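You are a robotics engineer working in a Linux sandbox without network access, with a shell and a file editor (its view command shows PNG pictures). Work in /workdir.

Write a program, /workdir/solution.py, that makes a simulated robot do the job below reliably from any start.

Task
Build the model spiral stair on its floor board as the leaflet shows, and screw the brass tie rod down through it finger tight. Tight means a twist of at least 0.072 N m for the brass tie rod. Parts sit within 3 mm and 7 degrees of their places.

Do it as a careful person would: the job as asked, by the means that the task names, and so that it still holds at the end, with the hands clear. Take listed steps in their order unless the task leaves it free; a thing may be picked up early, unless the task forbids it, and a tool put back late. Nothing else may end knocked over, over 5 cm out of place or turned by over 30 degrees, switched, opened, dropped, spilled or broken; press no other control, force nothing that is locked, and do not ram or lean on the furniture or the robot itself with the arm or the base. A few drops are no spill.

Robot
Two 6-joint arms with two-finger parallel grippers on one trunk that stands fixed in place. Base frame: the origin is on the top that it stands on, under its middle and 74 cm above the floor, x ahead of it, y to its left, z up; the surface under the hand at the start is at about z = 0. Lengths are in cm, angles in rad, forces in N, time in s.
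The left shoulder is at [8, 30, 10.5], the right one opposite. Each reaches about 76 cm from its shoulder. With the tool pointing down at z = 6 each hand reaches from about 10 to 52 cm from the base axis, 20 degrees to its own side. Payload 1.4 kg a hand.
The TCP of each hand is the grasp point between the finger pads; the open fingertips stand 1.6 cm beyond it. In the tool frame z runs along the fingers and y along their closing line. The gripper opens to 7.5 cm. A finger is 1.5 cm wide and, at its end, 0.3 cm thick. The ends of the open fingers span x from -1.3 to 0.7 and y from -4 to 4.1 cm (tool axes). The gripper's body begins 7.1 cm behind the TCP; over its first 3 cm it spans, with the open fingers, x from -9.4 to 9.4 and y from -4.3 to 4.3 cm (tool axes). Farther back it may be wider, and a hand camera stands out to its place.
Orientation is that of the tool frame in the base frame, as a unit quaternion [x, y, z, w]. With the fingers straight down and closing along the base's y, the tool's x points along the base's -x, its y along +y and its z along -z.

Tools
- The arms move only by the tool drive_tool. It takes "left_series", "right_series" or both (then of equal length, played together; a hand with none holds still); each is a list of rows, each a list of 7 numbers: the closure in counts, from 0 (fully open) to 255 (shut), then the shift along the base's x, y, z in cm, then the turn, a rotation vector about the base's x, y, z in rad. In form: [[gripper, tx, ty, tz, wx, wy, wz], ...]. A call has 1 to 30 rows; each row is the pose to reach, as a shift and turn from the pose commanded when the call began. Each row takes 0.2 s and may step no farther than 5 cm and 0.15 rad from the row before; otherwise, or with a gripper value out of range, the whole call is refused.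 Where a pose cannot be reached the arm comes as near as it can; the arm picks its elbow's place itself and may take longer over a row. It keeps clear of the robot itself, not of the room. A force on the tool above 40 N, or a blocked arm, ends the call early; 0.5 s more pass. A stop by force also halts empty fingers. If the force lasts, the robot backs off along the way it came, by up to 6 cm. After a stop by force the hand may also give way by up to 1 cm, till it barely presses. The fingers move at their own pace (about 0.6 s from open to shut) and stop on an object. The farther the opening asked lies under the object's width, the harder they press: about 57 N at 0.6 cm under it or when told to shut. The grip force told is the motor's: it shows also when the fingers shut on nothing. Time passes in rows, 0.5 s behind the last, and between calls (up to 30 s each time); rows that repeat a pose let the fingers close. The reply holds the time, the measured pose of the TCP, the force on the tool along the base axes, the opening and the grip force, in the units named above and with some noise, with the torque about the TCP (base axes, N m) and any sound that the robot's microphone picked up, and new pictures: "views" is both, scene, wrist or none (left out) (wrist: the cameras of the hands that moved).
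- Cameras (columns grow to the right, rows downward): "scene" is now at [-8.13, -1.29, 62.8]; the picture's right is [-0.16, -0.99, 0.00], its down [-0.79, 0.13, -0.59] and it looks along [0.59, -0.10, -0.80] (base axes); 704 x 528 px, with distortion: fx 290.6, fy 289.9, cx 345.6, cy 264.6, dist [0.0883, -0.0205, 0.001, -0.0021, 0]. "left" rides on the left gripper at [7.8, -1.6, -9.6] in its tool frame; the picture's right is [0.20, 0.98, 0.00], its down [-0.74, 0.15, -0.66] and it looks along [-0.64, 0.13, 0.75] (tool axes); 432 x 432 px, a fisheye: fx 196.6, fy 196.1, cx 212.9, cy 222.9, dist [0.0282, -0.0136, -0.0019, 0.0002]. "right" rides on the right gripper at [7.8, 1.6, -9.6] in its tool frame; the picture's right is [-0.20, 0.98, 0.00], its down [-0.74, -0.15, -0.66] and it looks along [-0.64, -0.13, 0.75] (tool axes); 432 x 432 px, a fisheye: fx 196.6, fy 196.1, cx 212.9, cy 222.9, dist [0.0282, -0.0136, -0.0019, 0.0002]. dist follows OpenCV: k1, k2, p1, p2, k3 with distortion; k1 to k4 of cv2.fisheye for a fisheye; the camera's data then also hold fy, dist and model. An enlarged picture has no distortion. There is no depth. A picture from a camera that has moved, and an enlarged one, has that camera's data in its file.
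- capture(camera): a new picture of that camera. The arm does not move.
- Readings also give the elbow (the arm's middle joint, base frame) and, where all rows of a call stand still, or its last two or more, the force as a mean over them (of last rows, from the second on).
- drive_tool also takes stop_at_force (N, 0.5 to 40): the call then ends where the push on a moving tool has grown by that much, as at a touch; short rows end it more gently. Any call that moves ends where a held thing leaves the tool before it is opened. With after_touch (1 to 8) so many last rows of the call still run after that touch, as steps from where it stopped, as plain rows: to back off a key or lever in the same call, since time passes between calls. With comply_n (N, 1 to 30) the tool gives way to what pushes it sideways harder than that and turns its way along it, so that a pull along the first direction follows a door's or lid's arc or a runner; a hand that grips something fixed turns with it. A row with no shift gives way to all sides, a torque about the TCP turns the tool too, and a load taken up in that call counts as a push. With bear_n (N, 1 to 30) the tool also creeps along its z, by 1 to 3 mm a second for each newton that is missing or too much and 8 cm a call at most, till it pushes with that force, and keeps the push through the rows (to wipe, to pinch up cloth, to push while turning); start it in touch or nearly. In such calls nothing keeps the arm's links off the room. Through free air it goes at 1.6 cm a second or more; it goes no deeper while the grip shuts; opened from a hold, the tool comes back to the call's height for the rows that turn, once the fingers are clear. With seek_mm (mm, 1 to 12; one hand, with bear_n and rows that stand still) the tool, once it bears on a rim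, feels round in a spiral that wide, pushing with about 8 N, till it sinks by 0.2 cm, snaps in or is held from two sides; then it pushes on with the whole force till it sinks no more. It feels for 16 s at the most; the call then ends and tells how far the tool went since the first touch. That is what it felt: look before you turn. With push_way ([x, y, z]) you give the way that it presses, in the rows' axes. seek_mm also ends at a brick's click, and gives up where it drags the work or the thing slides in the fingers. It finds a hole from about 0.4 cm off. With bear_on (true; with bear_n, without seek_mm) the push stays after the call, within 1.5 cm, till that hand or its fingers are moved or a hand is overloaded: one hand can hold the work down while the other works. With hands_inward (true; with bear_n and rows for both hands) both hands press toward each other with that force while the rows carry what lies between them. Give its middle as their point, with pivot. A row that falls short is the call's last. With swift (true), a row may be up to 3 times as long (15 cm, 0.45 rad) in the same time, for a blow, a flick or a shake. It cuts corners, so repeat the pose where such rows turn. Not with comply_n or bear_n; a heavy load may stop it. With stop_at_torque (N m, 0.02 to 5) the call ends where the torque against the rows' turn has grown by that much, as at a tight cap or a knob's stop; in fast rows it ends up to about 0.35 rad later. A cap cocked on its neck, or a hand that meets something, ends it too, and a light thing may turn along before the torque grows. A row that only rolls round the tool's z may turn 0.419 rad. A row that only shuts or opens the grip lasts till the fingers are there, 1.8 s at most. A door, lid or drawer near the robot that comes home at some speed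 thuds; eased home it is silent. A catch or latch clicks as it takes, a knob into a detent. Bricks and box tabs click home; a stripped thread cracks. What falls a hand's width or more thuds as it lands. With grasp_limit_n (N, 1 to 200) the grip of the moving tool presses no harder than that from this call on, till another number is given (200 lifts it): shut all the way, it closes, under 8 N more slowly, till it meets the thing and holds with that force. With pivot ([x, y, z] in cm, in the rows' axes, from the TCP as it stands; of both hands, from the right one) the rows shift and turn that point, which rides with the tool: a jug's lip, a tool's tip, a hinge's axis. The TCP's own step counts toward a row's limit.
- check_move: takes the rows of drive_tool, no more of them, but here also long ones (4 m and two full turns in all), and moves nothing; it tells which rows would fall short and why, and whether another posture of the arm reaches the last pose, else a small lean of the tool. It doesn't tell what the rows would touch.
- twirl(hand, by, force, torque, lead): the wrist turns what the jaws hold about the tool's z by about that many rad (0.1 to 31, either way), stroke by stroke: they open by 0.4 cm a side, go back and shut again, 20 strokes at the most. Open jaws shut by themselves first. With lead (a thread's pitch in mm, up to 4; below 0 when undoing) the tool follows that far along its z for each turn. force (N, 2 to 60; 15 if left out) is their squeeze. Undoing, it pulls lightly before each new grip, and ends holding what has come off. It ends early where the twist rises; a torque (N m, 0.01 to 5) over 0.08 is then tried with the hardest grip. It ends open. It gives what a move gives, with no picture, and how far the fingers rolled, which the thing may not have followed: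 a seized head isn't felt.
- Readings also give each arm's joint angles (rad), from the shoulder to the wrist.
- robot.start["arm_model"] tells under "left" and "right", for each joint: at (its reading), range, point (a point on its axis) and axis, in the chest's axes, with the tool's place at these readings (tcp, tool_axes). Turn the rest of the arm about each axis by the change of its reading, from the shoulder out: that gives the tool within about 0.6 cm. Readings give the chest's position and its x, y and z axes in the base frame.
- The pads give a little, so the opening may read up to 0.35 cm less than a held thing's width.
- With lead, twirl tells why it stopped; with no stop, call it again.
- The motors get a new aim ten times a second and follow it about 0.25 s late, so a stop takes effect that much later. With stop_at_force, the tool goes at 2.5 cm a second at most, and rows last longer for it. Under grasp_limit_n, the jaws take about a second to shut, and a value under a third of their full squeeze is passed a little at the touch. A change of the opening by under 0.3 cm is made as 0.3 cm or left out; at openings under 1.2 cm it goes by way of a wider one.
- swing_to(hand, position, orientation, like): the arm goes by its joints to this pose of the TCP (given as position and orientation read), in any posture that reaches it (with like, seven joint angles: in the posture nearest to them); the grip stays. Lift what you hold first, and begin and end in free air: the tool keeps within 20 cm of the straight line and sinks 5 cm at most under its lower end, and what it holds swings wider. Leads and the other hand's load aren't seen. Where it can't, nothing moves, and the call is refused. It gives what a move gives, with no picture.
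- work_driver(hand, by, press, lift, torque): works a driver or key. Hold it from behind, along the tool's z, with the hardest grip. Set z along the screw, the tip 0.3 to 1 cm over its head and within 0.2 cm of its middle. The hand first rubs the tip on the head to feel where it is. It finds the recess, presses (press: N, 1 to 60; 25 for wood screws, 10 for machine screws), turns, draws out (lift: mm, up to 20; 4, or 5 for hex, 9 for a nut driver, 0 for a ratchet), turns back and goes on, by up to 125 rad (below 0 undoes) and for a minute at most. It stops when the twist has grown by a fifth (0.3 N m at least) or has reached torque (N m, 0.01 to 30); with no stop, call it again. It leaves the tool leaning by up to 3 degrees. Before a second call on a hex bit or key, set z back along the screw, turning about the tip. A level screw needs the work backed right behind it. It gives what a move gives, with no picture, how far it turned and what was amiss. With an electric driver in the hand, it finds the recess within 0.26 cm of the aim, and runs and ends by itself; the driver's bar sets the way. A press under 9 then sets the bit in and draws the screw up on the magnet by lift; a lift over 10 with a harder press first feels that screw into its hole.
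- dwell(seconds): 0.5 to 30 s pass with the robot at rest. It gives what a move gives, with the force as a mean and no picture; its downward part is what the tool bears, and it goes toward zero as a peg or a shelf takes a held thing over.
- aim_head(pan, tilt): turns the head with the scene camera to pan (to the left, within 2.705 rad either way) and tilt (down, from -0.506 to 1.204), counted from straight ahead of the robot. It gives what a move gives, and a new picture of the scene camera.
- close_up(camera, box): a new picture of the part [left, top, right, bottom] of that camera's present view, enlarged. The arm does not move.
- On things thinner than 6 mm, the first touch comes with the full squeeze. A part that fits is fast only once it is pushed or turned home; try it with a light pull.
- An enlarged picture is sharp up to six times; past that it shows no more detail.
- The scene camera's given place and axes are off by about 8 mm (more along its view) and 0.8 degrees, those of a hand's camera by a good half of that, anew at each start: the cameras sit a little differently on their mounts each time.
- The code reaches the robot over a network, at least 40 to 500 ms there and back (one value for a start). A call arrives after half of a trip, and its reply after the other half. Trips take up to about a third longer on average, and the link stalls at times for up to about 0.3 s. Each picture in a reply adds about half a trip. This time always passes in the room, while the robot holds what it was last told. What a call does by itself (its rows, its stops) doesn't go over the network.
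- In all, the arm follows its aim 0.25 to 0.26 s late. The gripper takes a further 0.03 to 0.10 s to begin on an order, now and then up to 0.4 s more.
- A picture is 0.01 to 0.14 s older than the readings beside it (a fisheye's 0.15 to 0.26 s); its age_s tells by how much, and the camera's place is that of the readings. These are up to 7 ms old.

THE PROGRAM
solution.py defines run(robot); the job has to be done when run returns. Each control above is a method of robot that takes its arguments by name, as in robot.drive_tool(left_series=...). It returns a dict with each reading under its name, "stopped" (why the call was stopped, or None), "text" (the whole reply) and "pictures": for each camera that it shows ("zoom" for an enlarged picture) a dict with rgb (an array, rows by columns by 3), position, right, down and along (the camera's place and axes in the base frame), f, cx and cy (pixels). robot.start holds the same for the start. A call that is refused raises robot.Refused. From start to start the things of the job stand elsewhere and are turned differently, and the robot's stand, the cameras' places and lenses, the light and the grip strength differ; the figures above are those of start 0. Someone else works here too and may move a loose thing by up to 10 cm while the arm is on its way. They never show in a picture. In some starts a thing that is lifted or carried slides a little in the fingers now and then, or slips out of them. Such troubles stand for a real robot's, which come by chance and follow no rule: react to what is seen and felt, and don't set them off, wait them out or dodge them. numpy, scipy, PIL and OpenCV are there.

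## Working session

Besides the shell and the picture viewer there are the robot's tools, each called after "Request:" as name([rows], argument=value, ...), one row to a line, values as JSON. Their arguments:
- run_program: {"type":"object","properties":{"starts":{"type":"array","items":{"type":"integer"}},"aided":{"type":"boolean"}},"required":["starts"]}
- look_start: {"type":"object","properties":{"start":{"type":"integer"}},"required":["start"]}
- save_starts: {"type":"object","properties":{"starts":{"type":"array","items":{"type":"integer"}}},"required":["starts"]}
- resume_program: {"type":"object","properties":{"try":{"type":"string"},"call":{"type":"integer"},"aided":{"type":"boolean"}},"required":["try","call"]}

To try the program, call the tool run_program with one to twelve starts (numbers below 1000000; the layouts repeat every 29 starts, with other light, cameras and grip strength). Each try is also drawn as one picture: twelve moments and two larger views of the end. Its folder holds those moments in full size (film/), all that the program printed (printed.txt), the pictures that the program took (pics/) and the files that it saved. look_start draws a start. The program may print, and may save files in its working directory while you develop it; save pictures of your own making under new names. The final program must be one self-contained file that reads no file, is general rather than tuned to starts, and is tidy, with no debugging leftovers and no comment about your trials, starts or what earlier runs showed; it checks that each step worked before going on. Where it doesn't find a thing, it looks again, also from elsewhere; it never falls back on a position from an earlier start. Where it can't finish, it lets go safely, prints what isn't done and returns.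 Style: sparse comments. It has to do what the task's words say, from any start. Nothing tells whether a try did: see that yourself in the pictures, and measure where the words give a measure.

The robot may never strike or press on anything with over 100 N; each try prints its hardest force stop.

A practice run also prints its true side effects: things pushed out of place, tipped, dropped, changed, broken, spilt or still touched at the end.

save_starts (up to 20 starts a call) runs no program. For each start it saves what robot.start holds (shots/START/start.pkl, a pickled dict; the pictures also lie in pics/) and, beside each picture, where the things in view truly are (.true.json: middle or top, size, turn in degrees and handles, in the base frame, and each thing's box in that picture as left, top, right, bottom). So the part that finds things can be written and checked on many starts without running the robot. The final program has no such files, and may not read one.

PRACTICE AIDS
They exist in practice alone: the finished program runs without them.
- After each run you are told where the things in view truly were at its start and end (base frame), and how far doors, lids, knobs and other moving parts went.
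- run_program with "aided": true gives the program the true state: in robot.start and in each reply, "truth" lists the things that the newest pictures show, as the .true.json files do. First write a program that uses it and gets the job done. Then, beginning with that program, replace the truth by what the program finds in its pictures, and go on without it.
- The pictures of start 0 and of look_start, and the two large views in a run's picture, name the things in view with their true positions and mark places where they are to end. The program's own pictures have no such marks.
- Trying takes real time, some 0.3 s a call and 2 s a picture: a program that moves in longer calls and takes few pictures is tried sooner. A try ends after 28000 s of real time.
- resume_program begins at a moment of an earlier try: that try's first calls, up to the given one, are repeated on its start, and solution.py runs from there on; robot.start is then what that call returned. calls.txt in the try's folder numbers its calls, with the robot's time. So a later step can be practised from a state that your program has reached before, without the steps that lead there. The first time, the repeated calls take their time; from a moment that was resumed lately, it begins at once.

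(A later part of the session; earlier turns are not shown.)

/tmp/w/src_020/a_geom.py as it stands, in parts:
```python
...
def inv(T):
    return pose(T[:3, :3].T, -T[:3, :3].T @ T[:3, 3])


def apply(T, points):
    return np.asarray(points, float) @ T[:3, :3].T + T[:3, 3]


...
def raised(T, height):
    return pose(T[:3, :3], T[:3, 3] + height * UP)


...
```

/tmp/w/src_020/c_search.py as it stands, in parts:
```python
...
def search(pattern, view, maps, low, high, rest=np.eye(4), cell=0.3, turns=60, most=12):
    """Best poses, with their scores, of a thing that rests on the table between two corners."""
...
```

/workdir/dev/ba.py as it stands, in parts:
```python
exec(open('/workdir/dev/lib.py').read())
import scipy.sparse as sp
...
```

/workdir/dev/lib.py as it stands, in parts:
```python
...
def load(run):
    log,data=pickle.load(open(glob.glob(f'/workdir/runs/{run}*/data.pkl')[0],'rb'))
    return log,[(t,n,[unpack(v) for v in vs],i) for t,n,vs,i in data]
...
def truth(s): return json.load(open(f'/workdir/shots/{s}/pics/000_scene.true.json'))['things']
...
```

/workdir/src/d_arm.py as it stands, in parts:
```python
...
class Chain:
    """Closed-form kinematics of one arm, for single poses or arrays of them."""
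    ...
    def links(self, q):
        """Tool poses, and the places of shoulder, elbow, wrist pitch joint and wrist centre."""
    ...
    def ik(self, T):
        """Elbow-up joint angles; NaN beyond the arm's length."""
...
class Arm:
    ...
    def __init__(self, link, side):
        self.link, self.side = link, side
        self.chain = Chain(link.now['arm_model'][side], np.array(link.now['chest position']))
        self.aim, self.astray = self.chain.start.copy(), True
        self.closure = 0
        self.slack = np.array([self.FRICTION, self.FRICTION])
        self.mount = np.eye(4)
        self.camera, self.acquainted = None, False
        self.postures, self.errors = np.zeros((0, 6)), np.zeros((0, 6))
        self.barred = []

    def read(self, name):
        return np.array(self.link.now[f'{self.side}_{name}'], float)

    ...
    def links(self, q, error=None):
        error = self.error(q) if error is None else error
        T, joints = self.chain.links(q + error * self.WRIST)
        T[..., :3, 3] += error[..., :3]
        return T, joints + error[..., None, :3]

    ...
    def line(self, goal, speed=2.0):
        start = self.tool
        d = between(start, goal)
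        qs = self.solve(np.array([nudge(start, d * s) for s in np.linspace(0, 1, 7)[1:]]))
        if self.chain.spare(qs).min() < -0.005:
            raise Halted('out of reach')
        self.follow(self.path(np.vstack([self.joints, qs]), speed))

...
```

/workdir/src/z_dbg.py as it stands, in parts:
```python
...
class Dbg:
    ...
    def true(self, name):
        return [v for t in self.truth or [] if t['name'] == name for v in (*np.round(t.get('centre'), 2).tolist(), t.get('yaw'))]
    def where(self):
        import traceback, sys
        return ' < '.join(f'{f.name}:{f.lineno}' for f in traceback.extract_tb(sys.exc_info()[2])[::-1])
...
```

```bash
cd /workdir; cat > dev/an16.py <<'E'
exec(open('/workdir/dev/lib.py').read())
import re, matplotlib; matplotlib.use('Agg'); import matplotlib.pyplot as plt
d=pickle.load(open('/workdir/runs/022_start11/self.pkl','rb'))
st=pickle.load(open('/workdir/shots/11/start.pkl','rb'))
ch={s:Chain(st['arm_model'][s],np.array(st['chest position'])) for s in ('left','right')}
print(ch['left'].base,ch['right'].base,st['chest position'])
rec=[]
for s,z,T,q,t in d:
    if t.startswith('every'): rec.append((s,z,T,'ok',0)); continue
    m=re.search(r'row 5 \(row 5: the arm would meet (.*?); short by ([\d.]+)',t)
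    if m and 'short: row 5' in t: rec.append((s,z,T,m.group(1),float(m.group(2))))
    else: print(z,t[:150]) if len(rec)%5==0 else None
pickle.dump(rec,open('/tmp/w/selfrec.pkl','wb'))
fig,ax=plt.subplots(1,2,figsize=(16,12))
for a,side in zip(ax,('right','left')):
    for s,z,T,k,h in rec:
        if s!=side: continue
        p=T[:3,3]; b=apply(T,[-4,0,-9])
        a.plot([p[1],b[1]],[p[0],b[0]],'-',c='g' if k=='ok' else plt.cm.hot(h/22),lw=0.5)
        a.plot(p[1],p[0],'.',c='g' if k=='ok' else plt.cm.hot(h/22))
    a.set_aspect(1); a.invert_xaxis(); a.grid()
plt.tight_layout(); plt.savefig('/tmp/w/self.png',dpi=70)
E
python3 dev/an16.py
```

```text
Traceback (most recent call last):
  File "/workdir/dev/an16.py", line 2, in <module>
    import re, matplotlib; matplotlib.use('Agg'); import matplotlib.pyplot as plt
    ^^^^^^^^^^^^^^^^^^^^^
ModuleNotFoundError: No module named 'matplotlib'
```

```bash
cd /workdir; cat > dev/an16.py <<'E'
exec(open('/workdir/dev/lib.py').read())
import re
d=pickle.load(open('/workdir/runs/022_start11/self.pkl','rb'))
st=pickle.load(open('/workdir/shots/11/start.pkl','rb'))
ch={s:Chain(st['arm_model'][s],np.array(st['chest position'])) for s in ('left','right')}
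print(ch['left'].base,ch['right'].base,st['chest position'])
rec=[]
for s,z,T,q,t in d:
    if t.startswith('every'): rec.append((s,z,T,'ok',0)); continue
    m=re.search(r'row 5 \(row 5: the arm would meet (.*?); short by ([\d.]+)',t)
    if m and 'short: row 5' in t: rec.append((s,z,T,m.group(1),float(m.group(2))))
    else: print(z,t[:150]) if len(rec)%5==0 else None
pickle.dump(rec,open('/tmp/w/selfrec.pkl','wb'))
ims=[]
for side in ('right','left'):
    im=np.full((480,1300,3),255,np.uint8)
    P=lambda p:(int(650-p[1]*12),int(400-p[0]*12))
    for x in range(-50,51,10): cv2.line(im,P([-10,x]),P([40,x]),(220,220,220)); cv2.line(im,P([x,-60]),P([x,60]),(220,220,220))
    for s,z,T,k,h in rec:
        if s!=side: continue
        p=T[:3,3]; b=apply(T,[-4,0,-9])
        c=(0,170,0) if k=='ok' else (int(255-min(h,15)*17),0,int(min(h,15)*17))
        cv2.line(im,P(p),P(b),c,1,cv2.LINE_AA); cv2.circle(im,P(p),3,c,-1)
    ims.append(im)
cv2.imwrite('/tmp/w/self.png',np.vstack(ims))
E
python3 dev/an16.py
```

```text
[ 5.99 29.98  0.  ] [  5.99 -30.02   0.  ] [-0.01, -0.02, 10.51]
other right hand would fall short: row 4, 5 (row 4: the arm would meet the other arm; short by 0.4 cm and 0.017 rad; no clear posture reaches the last pose 
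other right hand would fall short: row 4, 5 (row 4: the arm would meet the other arm; short by 0.3 cm and 0.017 rad; no clear posture reaches the last pose 
other right hand would fall short: row 4, 5 (row 4: the arm would meet the other arm; short by 0.9 cm and 0.035 rad; no clear posture reaches the last pose 
mast right hand would fall short: row 4, 5 (row 4: the arm would meet the robot's body; short by 1.2 cm and 0.157 rad; no clear posture reaches the last po
own left hand would fall short: row 4 (row 4: joint 4 at its end (1 is at the shoulder); short by 6.5 cm and 3.526 rad; another posture of the arm reaches
mast left hand would fall short: row 4, 5 (row 4: the arm would meet the robot's body; short by 3.4 cm and 0.07 rad; no clear posture reaches the last pose
```

View /tmp/w/self.png

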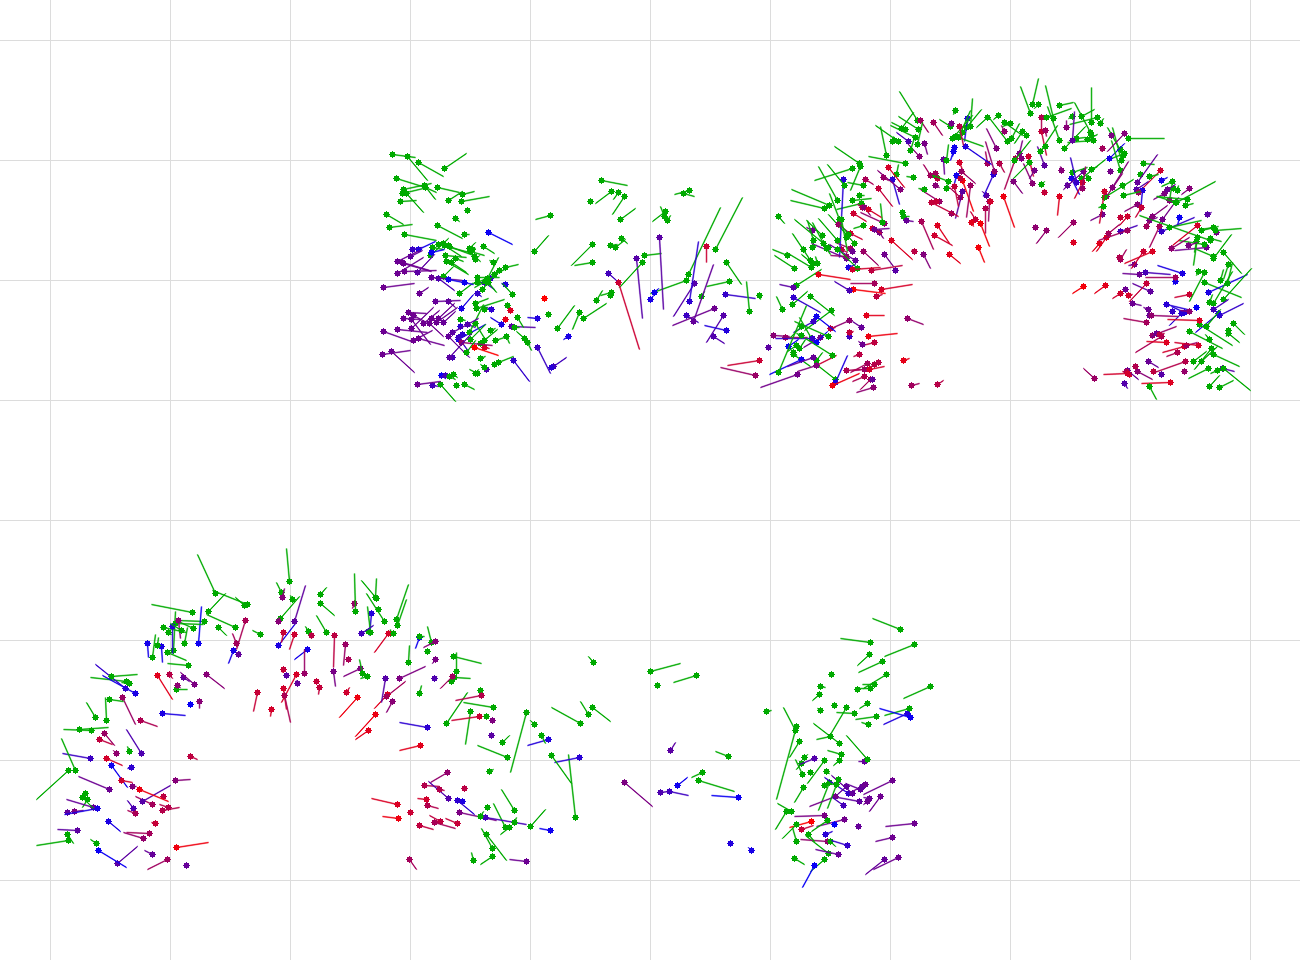

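```bash
cd /workdir; ls shots | tr '\n' ' '; cat > dev/an17.py <<'E'
exec(open('/workdir/dev/lib.py').read())
for s in sorted(int(x) for x in os.listdir('/workdir/shots')):
    out=[]
    for t in truth(s):
        if 'tread' in t['name'] or 'landing' in t['name'] or 'stand' in t['name']:
            c=np.array(t['centre']); 
            d=min(np.hypot(c[0]-6,abs(c[1])-30),np.hypot(c[0],c[1])+2)
            if d<15: out.append((t['name'][-8:],c[:2].round(0).tolist(),round(t['yaw']),round(d)))
    print(s,out)
E
python3 dev/an17.py; python3 -c "
import json;print(json.load(open('/workdir/shots/11/pics/000_scene.true.json'))['things'][:3])"
```

```text
0 1 10 11 2 3 4 5 6 7 8 9 0 [('ir tread', [16.0, -25.0], -155, 11)]
1 [('ir tread', [20.0, 28.0], -159, 15)]
2 []
3 [('ir tread', [8.0, -4.0], 90, 11)]
4 [('ir tread', [5.0, 12.0], -174, 15)]
5 []
6 [('ir tread', [17.0, 24.0], 117, 12)]
7 [('ir tread', [14.0, -22.0], -159, 12)]
8 [('ir tread', [16.0, 22.0], 101, 13), ('ir tread', [16.0, -26.0], -34, 11)]
9 [('ir tread', [20.0, -29.0], 88, 14)]
10 []
11 [('ir tread', [17.0, -26.0], -36, 12)]
[{'name': 'stair floor board', 'centre': [32.5, -8.0, 3.2], 'size': [18.0, 18.0, 6.3], 'yaw': -90.0, 'tilt': 0, 'foot_top_z': [0.0, 6.3], 'box': [278, 261, 363, 346]}, {'name': 'stair tread', 'centre': [42.9, 21.2, 3.3], 'size': [7.2, 3.2, 6.7], 'yaw': 34.0, 'tilt': 0, 'foot_top_z': [0.0, 6.7], 'box': [183, 282, 216, 312]}, {'name': 'stair tread', 'centre': [17.8, -14.8, 3.3], 'size': [7.2, 3.2, 6.7], 'yaw': -178.0, 'tilt': 0, 'foot_top_z': [0.0, 6.7], 'box': [353, 333, 374, 363]}]
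```

```bash
cd /workdir; cat > dev/an18.py <<'E'
exec(open('/workdir/dev/lib.py').read())
from scipy.optimize import least_squares
rec=pickle.load(open('/tmp/w/selfrec.pkl','rb'))
st=pickle.load(open('/workdir/shots/11/start.pkl','rb'))
ch={s:Chain(st['arm_model'][s],np.array(st['chest position'])) for s in ('left','right')}
R=[r for r in rec if r[1] in('own','other')]
Ts=np.array([raised(T,h) for s,z,T,k,h in R]); bad=np.array([r[3]!='ok' for r in R])
base=np.array([ch[s if z=='own' else ('left' if s=='right' else 'right')].base for s,z,T,k,h in R])
own=np.array([r[1]=='own' for r in R]); cam=np.array([1 if r[0]=='right' else -1 for r in R])
print(collections.Counter((r[1],r[3]) for r in R) if (collections:=__import__('collections')) else 0)
# hand = K spheres; body = segment from z0 to z1 at base + offset
def seg(P,b,z1,dx=0):
    d=P-b[:,None]; d[...,0]-=dx; d[...,2]=np.maximum(d[...,2]-z1,0); return np.linalg.norm(d,axis=-1)
def f(x,K):
    S=x[2:].reshape(K,4)
    loc=np.repeat(S[None,:,:3],len(Ts),0).copy(); loc[...,1]*=cam[:,None]
    P=np.einsum('nij,nkj->nki',Ts[:,:3,:3],loc)+Ts[:,None,:3,3]
    return seg(P,base,x[0],x[1])-S[:,3]
def res(x,K):
    d=f(x,K).min(1); return np.where(bad,d,np.minimum(d,0))
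rng=np.random.default_rng(0)
for K in (2,3,4,6,8):
    best=None
    for it in range(12):
        x=np.r_[7,0,np.c_[rng.normal(size=(K,3))*[3,2,4]+[-1,0,-5],np.full(K,9)].ravel()]
        r=least_squares(res,x,args=(K,),loss='soft_l1',f_scale=0.3,max_nfev=80)
        if best is None or r.cost<best.cost: best=r
    e=res(best.x,K); print(K,best.cost,np.percentile(np.abs(e[bad]),[50,90,99]),e[~bad].min(),best.x[:2]); print(np.c_[best.x[2:].reshape(K,4),np.bincount(f(best.x,K).argmin(1)[bad],minlength=K)])
E
python3 dev/an18.py
```

```text
Counter({('own', "the robot's body"): 377, ('own', 'ok'): 250, ('other', 'ok'): 123, ('other', "the robot's body"): 93})
2 88.38318801749 [0.45 1.64 6.4 ] -1.6999205126373411 [ 8.84 -0.18]
[[ -4.83   0.02  -7.91  14.11 133.  ]
 [  9.64   1.97  -7.92   7.19 337.  ]]
3 73.55103188275639 [0.34 1.46 6.34] -1.603457994251844 [ 8.09 -0.14]
[[ -4.55  -0.11  -7.05  13.92 129.  ]
 [  9.78   2.    -9.97   8.03 158.  ]
 [ 10.57   2.    -4.86   5.29 183.  ]]
4 61.10963597970667 [0.32 1.33 4.2 ] -2.354781518665212 [ 8.81 -0.1 ]
[[ 10.36   2.03  -6.2    5.74 218.  ]
 [  9.16   1.98 -11.1    8.25 128.  ]
 [ -6.64   8.85  12.96   2.92  23.  ]
 [ -4.84  -0.82  -7.48  13.55 101.  ]]
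6 61.93598705478397 [0.3  1.26 6.16] -2.9919160564382294 [ 8.87 -0.1 ]
[[  5.58  -0.6    8.84   8.    30.  ]
 [ -1.97  -7.75  -5.31   9.85  21.  ]
 [ 10.49   2.11  -6.52   5.76 200.  ]
 [ -8.85  -2.51  -0.77   6.67  47.  ]
 [ -9.29   5.93  -0.56   5.46  41.  ]
 [  9.05   1.98 -11.21   8.31 131.  ]]
8 53.44542015089831 [0.29 1.15 3.33] -2.5208212941427925 [ 8.85 -0.07]
[[ -6.67   2.92  13.     2.87  23.  ]
 [ -8.59  -4.05  -0.61   5.92  31.  ]
 [  5.47  11.07  -5.88   1.81   7.  ]
 [  0.36  -7.82  -0.93   8.77  14.  ]
 [  9.01   1.86 -11.31   8.38 134.  ]
 [ 10.27   2.03  -6.27   5.79 223.  ]
 [ -1.13   0.71  -9.62   9.     0.  ]
 [ -8.13   4.67  -3.23   7.73  38.  ]]
```

```bash
cd /workdir; cat > dev/an19.py <<'E'
exec(open('/workdir/dev/an18.py').read().split('rng=')[0])
x=np.r_[8.84,-0.18,-4.83,0,-7.91,14.11,9.64,1.97,-7.92,7.19]
D=f(x,2); e=res(x,2)
for i in np.argsort(-np.abs(e))[:45]:
    T=Ts[i]; b=base[i]; loc=apply(inv(T),b+[0,0,8.8]); 
    print(R[i][0][0],R[i][1],bad[i],'h',R[i][4],'tcp-b',(T[:3,3]-b)*[1,np.sign(b[1]),1],'base top in tool',loc*[1,cam[i],1],'tilt %.2f'%math.asin(-T[2,0]),D[i])
E
python3 dev/an19.py
```

```text
Counter({('own', "the robot's body"): 377, ('own', 'ok'): 250, ('other', 'ok'): 123, ('other', "the robot's body"): 93})
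l other True h 15.3 tcp-b [ -1.13 -16.54  16.5 ] base top in tool [-8.98  2.82 15.67] tilt 0.61 [ 9.96 22.83]
r other True h 15.9 tcp-b [ -1.65 -15.37  17.1 ] base top in tool [-7.32  3.21 15.62] tilt 0.63 [ 9.72 21.79]
r other True h 12.9 tcp-b [  1.45 -18.34  14.1 ] base top in tool [-10.6   11.7   10.82] tilt 0.44 [ 8.71 22.01]
r other True h 13.5 tcp-b [  0.76 -17.95  14.7 ] base top in tool [-10.66  10.7   11.37] tilt 0.43 [ 8.69 22.09]
r other True h 12.6 tcp-b [ -1.59 -16.2   13.8 ] base top in tool [-12.2    2.18  11.69] tilt 0.46 [ 6.9  22.11]
r other True h 5.2 tcp-b [  0.11 -18.4    6.4 ] base top in tool [-16.32   0.36   8.83] tilt 0.63 [ 6.19 23.69]
r other True h 2.9 tcp-b [ -2.71 -18.58   4.1 ] base top in tool [-13.63  13.02   4.39] tilt 0.65 [ 5.81 20.97]
l other True h 8.6 tcp-b [ -2.76 -15.19   9.8 ] base top in tool [-11.32  -3.71   9.88] tilt 0.65 [ 5.14 20.86]
r other True h 0.7 tcp-b [  7.99 -16.51   1.9 ] base top in tool [-13.06  14.56   1.27] tilt 0.65 [ 5.04 19.59]
l other True h 7.2 tcp-b [ -0.61 -15.44   8.4 ] base top in tool [-12.28   0.05   9.38] tilt 0.68 [ 4.7  20.78]
r other True h 8.6 tcp-b [ -1.21 -14.26   9.8 ] base top in tool [-10.48  -0.07   9.79] tilt 0.68 [ 4.44 19.67]
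l other True h 6.9 tcp-b [  0.93 -14.53   8.1 ] base top in tool [-10.95   5.86   7.62] tilt 0.66 [ 3.57 18.86]
l other True h 0.5 tcp-b [ -4.82 -16.3    1.7 ] base top in tool [-14.12  11.73   1.57] tilt 0.63 [ 3.54 19.31]
r other True h 1.9 tcp-b [  3.6  -17.92   3.1 ] base top in tool [-16.89   9.     0.74] tilt 0.39 [ 3.28 21.5 ]
r other True h 3.7 tcp-b [  3.78 -16.23   4.9 ] base top in tool [-11.07  12.93   1.79] tilt 0.52 [ 3.25 18.07]
r other True h 3.4 tcp-b [  4.1  -16.73   4.6 ] base top in tool [-13.67  11.15   1.67] tilt 0.43 [ 3.09 19.6 ]
r own True h 14.4 tcp-b [ 3.48  6.12 15.6 ] base top in tool [9.52 0.39 2.26] tilt 0.54 [3.48 3.05]
l other True h 6.0 tcp-b [ -3.83 -14.28   7.2 ] base top in tool [-11.68  -6.57   6.44] tilt 0.62 [ 3.04 19.87]
l other True h 6.7 tcp-b [ -0.96 -13.85   7.9 ] base top in tool [-11.35   2.49   7.65] tilt 0.66 [ 2.92 18.9 ]
r own True h 6.8 tcp-b [ -3.87 -17.76   8.  ] base top in tool [17.92  2.09 -2.31] tilt 0.08 [9.36 2.75]
r own True h 14.4 tcp-b [ 6.75 -2.66 15.6 ] base top in tool [9.75 0.13 1.94] tilt 0.56 [3.52 2.71]
r other True h 4.6 tcp-b [ -3.43 -16.38   5.8 ] base top in tool [-15.57  -5.73   3.7 ] tilt 0.42 [ 2.66 21.59]
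r own True h 0.9 tcp-b [15.09 -4.63  2.1 ] base top in tool [  8.88  -7.64 -12.52] tilt 0.50 [2.42 2.61]
r own True h 0.4 tcp-b [ 1.69 15.5   1.6 ] base top in tool [  6.86 -11.2  -11.06] tilt 0.43 [2.4  6.19]
r own True h 2.0 tcp-b [17.45 -3.52  3.2 ] base top in tool [ 10.34  -6.42 -14.14] tilt 0.61 [3.67 2.28]
r own True h 2.9 tcp-b [  2.52 -18.08   4.1 ] base top in tool [ 10.32  -6.33 -14.45] tilt 0.68 [3.57 2.23]
r other True h 6.4 tcp-b [-0.3  -7.74  7.6 ] base top in tool [-6.53  2.23  3.72] tilt 0.68 [-2.18 12.65]
r other True h 6.5 tcp-b [-2.17 -7.66  7.7 ] base top in tool [-6.43 -3.2   3.6 ] tilt 0.66 [-2.11 13.21]
r own True h 0.9 tcp-b [14.73 -4.74  2.1 ] base top in tool [  7.85  -8.95 -11.94] tilt 0.50 [2.09 3.8 ]
l own True h 1.1 tcp-b [ 14.25 -10.74   2.3 ] base top in tool [ 11.29  -6.09 -14.01] tilt 0.52 [4.3  2.06]
r own True h 12.9 tcp-b [ 7.1   5.24 14.1 ] base top in tool [10.09  1.53  1.32] tilt 0.42 [3.56 1.98]
r other True h 1.6 tcp-b [  0.27 -17.6    2.8 ] base top in tool [-15.6   10.02  -1.43] tilt 0.30 [ 1.98 20.  ]
r other True h 5.4 tcp-b [ -0.33 -13.55   6.6 ] base top in tool [-10.71  -6.54   5.58] tilt 0.66 [ 1.98 18.62]
r own True h 13.3 tcp-b [ 8.79 -3.21 14.5 ] base top in tool [10.9   0.33  1.07] tilt 0.45 [4.07 1.93]
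l other True h 6.5 tcp-b [-1.29 -8.02  7.7 ] base top in tool [-7.07 -0.43  4.12] tilt 0.66 [-1.91 13.49]
r own True h 13.5 tcp-b [-2.72 -8.89 14.7 ] base top in tool [10.95  0.55  1.01] tilt 0.47 [3.96 1.9 ]
r other True h 3.1 tcp-b [  2.87 -15.57   4.3 ] base top in tool [-12.79  10.26   1.32] tilt 0.46 [ 1.85 18.36]
r other True h 5.9 tcp-b [ -0.68 -13.2    7.1 ] base top in tool [-8.68  8.93  4.73] tilt 0.67 [ 1.8  16.01]
l own True h 2.1 tcp-b [16.19 -6.73  3.3 ] base top in tool [ 10.42  -5.96 -13.92] tilt 0.61 [3.48 1.79]
l other True h 5.8 tcp-b [  1.26 -13.16   7.  ] base top in tool [-9.84 -7.34  5.23] tilt 0.65 [ 1.76 18.11]
r own True h 1.0 tcp-b [  0.99 -16.15   2.2 ] base top in tool [  6.84  -9.36 -13.07] tilt 0.62 [1.72 4.04]
r other True h 5.3 tcp-b [ -2.46 -13.29   6.5 ] base top in tool [ -6.98 -11.46   2.82] tilt 0.70 [ 1.7  16.65]
l other False h 0 tcp-b [ 8.27 -8.4   1.2 ] base top in tool [-9.24 10.22 -2.63] tilt 0.63 [-1.68 12.95]
l own True h 10.1 tcp-b [ 9.39  0.51 11.3 ] base top in tool [ 8.87 -1.6  -3.66] tilt 0.66 [ 0.4  -1.67]
l own True h 1.2 tcp-b [13.75 11.91  2.4 ] base top in tool [  9.52  10.4  -13.16] tilt 0.54 [4.5  1.66]
```

```bash
cd /workdir; cat > dev/an20.py <<'E'
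exec(open('/workdir/dev/lib.py').read())
from scipy.optimize import least_squares
rec=[r for r in pickle.load(open('/tmp/w/selfrec.pkl','rb')) if r[3]!='the other arm']
st=pickle.load(open('/workdir/shots/11/start.pkl','rb'))
ch={s:Chain(st['arm_model'][s],np.array(st['chest position'])) for s in ('left','right')}
R=rec
Ts=np.array([raised(T,h) for s,z,T,k,h in R]); bad=np.array([r[3]!='ok' for r in R])
J=np.array([ch[r[0]].links(ch[r[0]].ik(T))[1] for r,T in zip(R,Ts)])
cam=np.array([1 if r[0]=='right' else -1 for r in R])
al=np.linspace(0,1,8)[:,None,None]
fore=(J[:,1]+al*(J[:,2]-J[:,1])).transpose(1,0,2); neck=(J[:,2]+al*(J[:,3]-J[:,2])).transpose(1,0,2)
def seg(P,x,y,z1):
    d=np.abs(P*[0,1,0])+P*[1,0,1]-[x,y,0]; d[...,2]=np.maximum(d[...,2]-z1,0); return np.linalg.norm(d,axis=-1)
def f(x,K):
    z1,mx,mr,rf,rn=x[:5]
    S=x[5:].reshape(K,4)
    loc=np.repeat(S[None,:,:3],len(Ts),0).copy(); loc[...,1]*=cam[:,None]
    P=np.einsum('nij,nkj->nki',Ts[:,:3,:3],loc)+Ts[:,None,:3,3]
    return np.c_[seg(P,6,30,z1)-S[:,3], seg(P,mx,0,60)-S[:,3]-mr, seg(fore,mx,0,60).min(1)-rf, seg(neck,mx,0,60).min(1)-rn]
def res(x,K):
    d=f(x,K).min(1); return np.where(bad,d,np.minimum(d,0))
rng=np.random.default_rng(0)
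for K in (2,3,4,5):
    best=None
    for it in range(14):
        x=np.r_[8.8,0,0,9,9,-4.8,0,-7.9,14,9.6,2,-8,7,np.c_[rng.normal(size=(K-2,3))*[4,2,4]+[5,0,-7],np.full(K-2,7)].ravel()]
        r=least_squares(res,x,args=(K,),loss='soft_l1',f_scale=0.3,max_nfev=80)
        if best is None or r.cost<best.cost: best=r
    e=res(best.x,K); print(K,best.cost,np.percentile(np.abs(e[bad]),[50,90,99]),e[~bad].min(),best.x[:5]); print(best.x[5:].reshape(K,4),np.bincount(f(best.x,K).argmin(1)[bad]))
    if K==4: x=best.x
K=4; D=f(x,K); e=res(x,K)
for i in np.argsort(-np.abs(e))[:16]:
    T=Ts[i]
    print(R[i][0][0],R[i][1],bad[i],'h',R[i][4],'tcp',T[:3,3],'tilt %.2f'%math.asin(-T[2,0]),'wrist',J[i,3],D[i].argmin(),round(e[i],1))
E
python3 dev/an20.py
```

```text
2 80.11167525703246 [0.48 1.66 3.22] -1.2887099541418499 [  8.15   4.07  -5.84   1.46 -15.01]
[[-3.63 -2.22 -5.57 12.59]
 [ 9.66  2.02 -7.55  7.42]] [ 79 353  27   8  45]
3 59.94385896832368 [0.33 1.36 2.92] -1.2363221702689138 [  7.79   4.03  -6.07   1.44 -16.2 ]
[[ -3.59  -2.08  -5.22  12.45]
 [  9.68   2.03 -10.16   8.28]
 [ 10.6    2.01  -4.65   5.35]] [ 78 166 190  23  14   0  41]
4 50.26729773711245 [0.31 1.11 2.54] -0.6254704694574587 [ 8.58  0.32 -5.4   1.52  5.23]
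[[ -4.39  -1.11  -6.47  12.93]
 [ 10.71   2.03  -6.22   5.63]
 [  2.79   3.97   3.23   8.52]
 [  9.18   1.96 -11.18   8.38]] [ 85 188  41 136  13   0   5  30   6   8]
5 48.763970329968764 [0.28 1.26 2.47] -0.8508313440119668 [ 8.21  0.1  -5.3   1.52  3.72]
[[ -4.02  -0.44  -6.6   13.35]
 [ 11.04   2.15  -6.17   5.61]
 [  9.42   1.51  -1.8    3.42]
 [  9.42   2.   -10.72   8.29]
 [ 11.48   1.15  -7.84   3.6 ]] [100 153  63 134   0  22   0   0  31   0   7   2]Traceback (most recent call last):
  File "/workdir/dev/an20.py", line 31, in <module>
    K=4; D=f(x,K); e=res(x,K)
           ~^^^^^
  File "/workdir/dev/an20.py", line 16, in f
    S=x[5:].reshape(K,4)
ValueError: cannot reshape array of size 20 into shape (4,4)
```

```bash
cd /workdir; grep -E "SETBACK|TEXT|STOPPED|check|CHOSE|restage|plan " runs/021_start11/log.txt | cut -c1-260 | tail -42
```

```text
[318 413s] check left hand would fall short: row 1 (row 1: the arm would meet the other arm; short by 3.4 cm and 0.0 rad; no clear posture reaches the last pose from here; it do
[318 413s] plan [(8, 0, 30.0), (9, 1, 30.0)]
[321 422s] restage tread [ 15.38 -23.86   0.   -35.36   0.     0.  ] 8.366 [  21.55  -40.72    0.   -104.05    0.      0.  ] 151
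[321 422s] CHOSE right tread [ 15.38 -23.86   0.   -35.36   0.     0.  ] grasp yaw 120.0 tilt 0.14 [  21.55  -40.72    0.   -104.05    0.      0.  ]
[324 437s] check right hand would fall short: row 1 (row 1: the arm would meet the robot's body; short by 6.3 cm and 0.0 rad; no clear posture reaches the last pose from here; i
[324 437s] plan [(8, 0, 30.0), (9, 1, 30.0)]
[326 444s] restage tread [ 15.38 -23.86   0.   -35.36   0.     0.  ] 8.944 [ 39.03 -33.74   0.   -41.46   0.     0.  ] 151
[326 444s] CHOSE right tread [ 15.38 -23.86   0.   -35.36   0.     0.  ] grasp yaw 144.0 tilt 0.14 [ 39.03 -33.74   0.   -41.46   0.     0.  ]
[330 461s] check right hand would fall short: row 1 (row 1: the arm would meet the robot's body; short by 3.3 cm and 0.0 rad; another posture of the arm reaches the last pose)
[330 461s] plan [(8, 0, 30.0), (9, 1, 30.0)]
[333 469s] restage tread [ 15.38 -23.86   0.   -35.36   0.     0.  ] 8.731 [  28.95  -35.99    0.   -103.15    0.      0.  ] 151
[333 469s] CHOSE right tread [ 15.38 -23.86   0.   -35.36   0.     0.  ] grasp yaw 156.0 tilt 0.0 [  28.95  -35.99    0.   -103.15    0.      0.  ]
[337 486s] check right hand would fall short: row 1 (row 1: the arm would meet the robot's body; short by 4.9 cm and 0.0 rad; no clear posture reaches the last pose from here; i
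[337 486s] plan [(8, 0, 30.0), (9, 1, 30.0)]
[340 494s] restage tread [ 15.38 -23.86   0.   -35.36   0.     0.  ] 10.834 [ 15.96   8.69   0.   -12.32   0.     0.  ] 151
[340 494s] CHOSE left tread [ 15.38 -23.86   0.   -35.36   0.     0.  ] grasp yaw -24.0 tilt 0.56 [ 15.96   8.69   0.   -12.32   0.     0.  ]
[342 511s] TEXT left hand out of reach, approached as far as the arm can: row 5 (row 5: the arm would meet the other arm; short by 1.3 cm and 0.017 rad)
[344 511s] check left hand would fall short: row 1 (row 1: the arm would meet the other arm; short by 9.8 cm and 0.035 rad; no clear posture reaches the last pose from here; it 
[344 511s] plan [(8, 0, 90.0), (9, 1, 30.0)]
[345 512s] TEXT left hand out of reach, approached as far as the arm can: row 1 (row 1: the arm would meet the other arm; short by 1.7 cm and 0.035 rad)
[345 512s] SETBACK row 1 steps farther than a row can; nothing moved _answer:54 < call:68 < call:672 < send:772 < follow:805 < travel:831 < go:1359 < park:1363 < restage:1529 < choose:1520 < step:1760 < advance:2153 < work:2188
[359 522s] plan [(8, 0, 8.5), (9, 1, 30.0)]
[359 522s] CHOSE right tread [ 15.48 -23.97   0.   -35.18   0.     0.  ] grasp yaw -12.0 tilt 0.42 False
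[361 528s] plan [(8, 0, 30.0), (9, 1, 30.0)]
[363 533s] restage tread [ 15.48 -23.97   0.   -35.18   0.     0.  ] 12.344 [ 35.97 -33.3    0.   -28.24   0.     0.  ] 151
[363 533s] CHOSE right tread [ 15.48 -23.97   0.   -35.18   0.     0.  ] grasp yaw 108.0 tilt 0.14 [ 35.97 -33.3    0.   -28.24   0.     0.  ]
[366 547s] check right hand would fall short: row 1 (row 1: the arm would meet the robot's body; short by 4.2 cm and 0.0 rad; no clear posture reaches the last pose from here; i
[366 547s] plan [(8, 0, 90.0), (9, 1, 30.0)]
[368 553s] restage tread [ 15.48 -23.97   0.   -35.18   0.     0.  ] inf None 501
[368 553s] SETBACK the tread is out of reach choose:1522 < step:1760 < advance:2153 < work:2188
[379 553s] plan [(8, 0, 90.0), (9, 1, 30.0)]
[380 553s] restage tread [ 15.47 -23.97   0.   -35.19   0.     0.  ] inf None 501
[380 553s] SETBACK the tread is out of reach choose:1522 < step:1760 < advance:2153 < work:2188
[391 553s] plan [(8, 0, 90.0), (9, 1, 30.0)]
[392 553s] restage tread [ 15.47 -23.97   0.   -35.2    0.     0.  ] inf None 501
[392 553s] SETBACK the tread is out of reach choose:1522 < step:1760 < advance:2153 < work:2188
[403 553s] plan [(8, 0, 90.0), (9, 1, 30.0)]
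[404 553s] restage tread [ 15.47 -23.97   0.   -35.19   0.     0.  ] inf None 501
[404 553s] SETBACK the tread is out of reach choose:1522 < step:1760 < advance:2153 < work:2188
[415 553s] plan [(8, 0, 90.0), (9, 1, 30.0)]
[416 553s] restage tread [ 15.47 -23.97   0.   -35.19   0.     0.  ] inf None 501
[416 553s] SETBACK the tread is out of reach choose:1522 < step:1760 < advance:2153 < work:2188
```

```bash
cd /workdir; cat > dev/an21.py <<'E'
exec(open('/workdir/dev/an20.py').read().split('def f(')[0])
own=np.array([r[1]=='own' for r in R])
def world(loc):
    loc=np.repeat(loc[None],len(Ts),0).copy(); loc[...,1]*=cam[:,None]
    return np.einsum('nij,nkj->nki',Ts[:,:3,:3],loc)+Ts[:,None,:3,3]
def f(x):
    g=world(np.linspace(x[0:3],x[3:6],10)); c=world(np.linspace(x[6:9],x[9:12],10))
    rg,zg,rc,zc,rc2,mg,mc,mf,mn,mx=x[12:]
    rr=np.linspace(rc,rc2,10)
    return np.c_[seg(g,6,30,zg).min(1)-rg,(seg(c,6,30,zc)-rr).min(1),seg(g,mx,0,60).min(1)-mg,seg(c,mx,0,60).min(1)-mc,seg(fore,mx,0,60).min(1)-mf,seg(neck,mx,0,60).min(1)-mn]
def res(x):
    d=f(x).min(1); return np.where(bad,d,np.minimum(d,0))
rng=np.random.default_rng(0); best=None
for it in range(14):
    x=np.r_[-4,0,-8,-2,0,-2,9,2,-11,10.5,2,-6, 12,8.5,8,8.5,6,8,4,7,7,0]+rng.normal(size=22)*1.2
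    r=least_squares(res,x,loss='soft_l1',f_scale=0.3,max_nfev=80)
    if best is None or r.cost<best.cost: best=r
x=best.x; e=res(x); D=f(x)
print(best.cost,np.percentile(np.abs(e[bad]),[50,90,99]),e[~bad].min(),x[:12].reshape(4,3),x[12:],np.bincount(D.argmin(1)[bad]))
for i in np.argsort(-np.abs(e))[:24]:
    T=Ts[i]; b=np.array([6,30*np.sign(T[1,3]),8.5])
    print(R[i][0][0],R[i][1],bad[i],'h',R[i][4],'tcp',T[:3,3],'tilt %.2f'%math.asin(-T[2,0]),'base in tool',apply(inv(T),b)*[1,cam[i],1],'wrist',J[i,3],D[i].argmin(),round(e[i],1))
E
python3 dev/an21.py
```

```text
48.74912558608878 [0.3  1.17 2.38] -1.320723126765758 [[ -2.34   0.57  -4.43]
 [ -3.21  -2.15  -4.37]
 [  9.6    1.98 -11.12]
 [ 10.43   2.07  -5.06]] [13.04  5.27  8.11  8.66  5.    7.58  2.83  1.57  3.45  0.36] [105 345  22  31   7   2]
r own True h 2.4 tcp [ 18.35 -16.09   3.6 ] tilt -0.30 base in tool [-9.71 14.49 -8.11] wrist [  9.26 -15.65  18.21] 0 3.2
r other True h 0.7 tcp [13.98 13.47  1.9 ] tilt 0.65 base in tool [-12.9   14.56   1.53] wrist [11.03  7.59 17.8 ] 3 2.8
r own True h 14.4 tcp [  9.47 -36.14  15.6 ] tilt 0.54 base in tool [9.68 0.41 2.51] wrist [  6.93 -32.2   32.15] 1 2.7
r mast True h 2.7 tcp [ 8.18 -3.32  3.9 ] tilt -0.13 base in tool [ -0.81 -26.73  -4.74] wrist [14.58 -4.19 19.85] 3 -2.6
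l mast True h 2.4 tcp [10.21  5.87  3.6 ] tilt 0.64 base in tool [ 16.75  -1.1  -18.49] wrist [ 8.84 12.08 19.58] 1 2.5
r own True h 14.4 tcp [ 12.74 -27.36  15.6 ] tilt 0.56 base in tool [9.9  0.15 2.2 ] wrist [  8.08 -29.3   32.05] 1 2.4
r own True h 1.0 tcp [  6.98 -13.87   2.2 ] tilt 0.62 base in tool [  7.    -9.36 -12.81] wrist [  3.12 -18.67  18.27] 0 2.2
r other True h 6.5 tcp [ 3.82 22.32  7.7 ] tilt 0.66 base in tool [-6.26 -3.21  3.85] wrist [ 4.74 15.66 23.54] 0 -2.2
r own True h 0.9 tcp [ 20.72 -25.28   2.1 ] tilt 0.50 base in tool [  7.99  -8.93 -11.68] wrist [ 16.77 -24.04  18.8 ] 0 2.1
r own True h 0.4 tcp [  7.68 -45.52   1.6 ] tilt 0.43 base in tool [  7.01 -11.21 -10.8 ] wrist [  9.54 -43.27  18.56] 0 2.1
l other True h 15.3 tcp [  4.86 -13.48  16.5 ] tilt 0.61 base in tool [-8.79  2.8  15.91] wrist [ 3.46 -7.73 32.64] 3 -2.0
l other True h 5.6 tcp [  7.77 -16.37   6.8 ] tilt 0.52 base in tool [-8.53 10.51  2.94] wrist [  4.76 -13.07  23.4 ] 0 1.9
r other True h 6.4 tcp [ 5.69 22.24  7.6 ] tilt 0.68 base in tool [-6.36  2.23  3.97] wrist [ 3.41 15.61 23.32] 0 -1.8
r other True h 6.0 tcp [10.17 18.25  7.2 ] tilt 0.69 base in tool [-9.62  5.12  6.19] wrist [ 9.58 11.15 22.87] 0 1.8
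r own True h 6.8 tcp [  2.12 -12.26   8.  ] tilt 0.08 base in tool [17.93  2.07 -2.01] wrist [ 1.15 -9.43 24.94] 2 1.8
r own True h 6.0 tcp [  6.05 -17.65   7.2 ] tilt 0.33 base in tool [ 9.51 -6.51 -4.62] wrist [  5.41 -18.67  24.36] 0 1.7
r mast True h 3.1 tcp [ 8.82 -6.28  4.3 ] tilt 0.68 base in tool [ 15.93  -0.54 -18.27] wrist [  7.83 -13.25  20.  ] 1 1.6
r other True h 6.0 tcp [ 8.2 17.9  7.2] tilt 0.63 base in tool [-10.58   1.77   6.16] wrist [ 8.43 11.6  23.22] 0 1.6
r mast True h 12.0 tcp [ 9.78  2.61 13.2 ] tilt -0.22 base in tool [  3.21 -27.31   5.53] wrist [ 2.2   0.31 28.48] 2 -1.6
l other True h 6.5 tcp [  4.7 -22.    7.7] tilt 0.66 base in tool [-6.87 -0.44  4.35] wrist [  3.99 -15.28  23.51] 0 -1.6
r other True h 5.7 tcp [ 8.2  16.76  6.9 ] tilt 0.49 base in tool [-8.17 10.46  2.53] wrist [ 5.59 13.84 23.66] 0 1.5
r own True h 12.9 tcp [ 13.09 -35.26  14.1 ] tilt 0.42 base in tool [10.22  1.55  1.6 ] wrist [ 10.66 -34.05  31.09] 1 1.5
r own True h 13.3 tcp [ 14.78 -26.81  14.5 ] tilt 0.45 base in tool [11.01  0.35  1.34] wrist [ 11.75 -28.04  31.39] 1 1.5
r own True h 0.9 tcp [ 21.08 -25.39   2.1 ] tilt 0.50 base in tool [  9.02  -7.62 -12.26] wrist [ 17.02 -24.54  18.8 ] 1 1.5
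```

```bash
cd /workdir; cat > dev/an22.py <<'E'
exec(open('/workdir/dev/lib.py').read())
import re
d=pickle.load(open('/workdir/runs/022_start11/self.pkl','rb'))
st=pickle.load(open('/workdir/shots/11/start.pkl','rb'))
ch={s:Chain(st['arm_model'][s],np.array(st['chest position'])) for s in ('left','right')}
rows=[]
for s,z,T,q,t in d:
    if z!='other': continue
    o='left' if s=='right' else 'right'; J=ch[o].links(q)[1]
    H=raised(T,16); up=np.linspace(J[0],J[1],30)
    c=1 if s=='right' else -1
    P=apply(H,[[-3,0,-4.4],[0,0,0],[-6,0,-8],[-8,0,-8]])
    m=re.search(r'short by ([\d.]+)',t)
    rows.append(np.r_['other arm' in t, cdist(P,up).min(1), float(m.group(1)) if m else 0,H[:3,3]])
rows=np.array(rows); print(J)
rows=rows[np.argsort(rows[:,1])]
print(rows[:44])
E
python3 dev/an22.py
```

```text
[[  7.15 -31.65  10.51]
 [  6.11 -30.18  36.85]
 [ 19.05 -48.38  48.59]
 [ 20.93 -51.02  41.93]]
[[  1.     8.15   8.19   7.76   6.54   4.6    8.16  23.13  17.2 ]
 [  1.     8.55   8.59   8.25   7.42   5.     9.32  22.99  17.2 ]
 [  1.     8.61   8.49   8.28   6.72   0.4    9.03  23.    17.2 ]
 [  1.     8.69   9.01   7.97   6.26   4.2    5.37  22.33  17.2 ]
 [  1.     8.73   8.68   8.41   7.09   0.9    7.22  22.54  17.2 ]
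 [  1.     9.08   9.17   8.56   6.94   0.3    9.85  22.54  17.2 ]
 [  0.     9.14   9.05   8.77   7.2    6.4    5.69  22.24  17.2 ]
 [  1.     9.17   9.39   8.54   6.86   1.     8.56  21.98  17.2 ]
 [  0.     9.34   9.39   8.88   7.41   6.5    3.82  22.32  17.2 ]
 [  1.     9.37   9.74   8.62   7.01   2.6    4.93 -21.72  17.2 ]
 [  1.     9.41   9.39   9.1    8.     1.4   10.51 -22.61  17.2 ]
 [  1.     9.42   9.99   8.51   6.93   6.5    2.7   22.13  17.2 ]
 [  0.     9.52   9.51   9.07   7.43   6.5    4.7  -22.    17.2 ]
 [  1.     9.53   9.55   9.15   7.91   0.5    7.24 -21.72  17.2 ]
 [  1.     9.56   9.84   8.86   7.19   6.4    3.45  21.98  17.2 ]
 [  0.     9.6    9.36   9.36   7.8    6.5    9.38  22.19  17.2 ]
 [  1.     9.62   9.73   9.29   8.44   2.     4.91  21.68  17.2 ]
 [  1.     9.82  10.25   9.06   7.61   2.8    6.77  20.96  17.2 ]
 [  1.     9.97  10.48   9.09   7.34   0.9    8.3   20.83  17.2 ]
 [  0.    10.13  10.05   9.79   8.36   6.4    4.05  21.56  17.2 ]
 [  0.    10.17  10.64   9.32   7.59   6.5    6.8   20.57  17.2 ]
 [  0.    10.33  10.21   9.98   8.36   6.4    5.87  21.05  17.2 ]
 [  0.    10.68  11.13   9.85   8.15   6.5    7.33  20.08  17.2 ]
 [  0.    10.98  11.53  10.14   8.79   6.5    7.07  19.67  17.2 ]
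 [  0.    11.03  11.57  10.11   8.36   6.5    3.51 -20.18  17.2 ]
 [  0.    11.04  10.83  10.78   9.19   6.4   10.56  21.03  17.2 ]
 [  0.    11.21  11.23  10.75   9.09   6.3   11.56  21.02  17.2 ]
 [  0.    11.31  11.62  10.68   9.34   6.5    4.95  19.75  17.2 ]
 [  0.    11.31  11.18  11.05   9.77   6.5    8.32 -20.17  17.2 ]
 [  0.    11.33  11.35  11.04  10.12   6.4    6.7   19.86  17.2 ]
 [  0.    11.35  11.36  11.03   9.9    6.4    5.95  19.89  17.2 ]
 [  0.    11.46  12.13  10.46   8.83   6.3    8.83  19.24  17.2 ]
 [  1.    11.54  12.53  10.28   8.58   0.4   10.38 -19.24  17.2 ]
 [  1.    11.55  12.72  10.1    8.29   1.1    4.34  18.74  17.2 ]
 [  0.    11.59  11.55  11.29  10.12   6.5   11.42  20.6   17.2 ]
 [  0.    11.6   11.63  11.13   9.48   6.5    1.91 -20.74  17.2 ]
 [  0.    11.67  12.03  11.1   10.23   6.5    6.94 -19.23  17.2 ]
 [  0.    11.67  11.56  11.42  10.21   6.5   11.34  20.56  17.2 ]
 [  1.    11.7   12.18  11.09  10.41   2.8    2.88  19.69  17.2 ]
 [  0.    11.7   11.41  11.53  10.05   6.5   10.69  20.46  17.2 ]
 [  0.    11.81  12.31  10.93   9.18   5.6   11.93  19.99  17.2 ]
 [  1.    11.86  13.05  10.4    8.65   0.9    6.74  18.16  17.2 ]
 [  0.    11.93  12.01  11.42   9.78   6.5    5.09  19.33  17.2 ]
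 [  0.    11.99  12.95  10.71   8.92   6.2    6.78 -18.3   17.2 ]]
```

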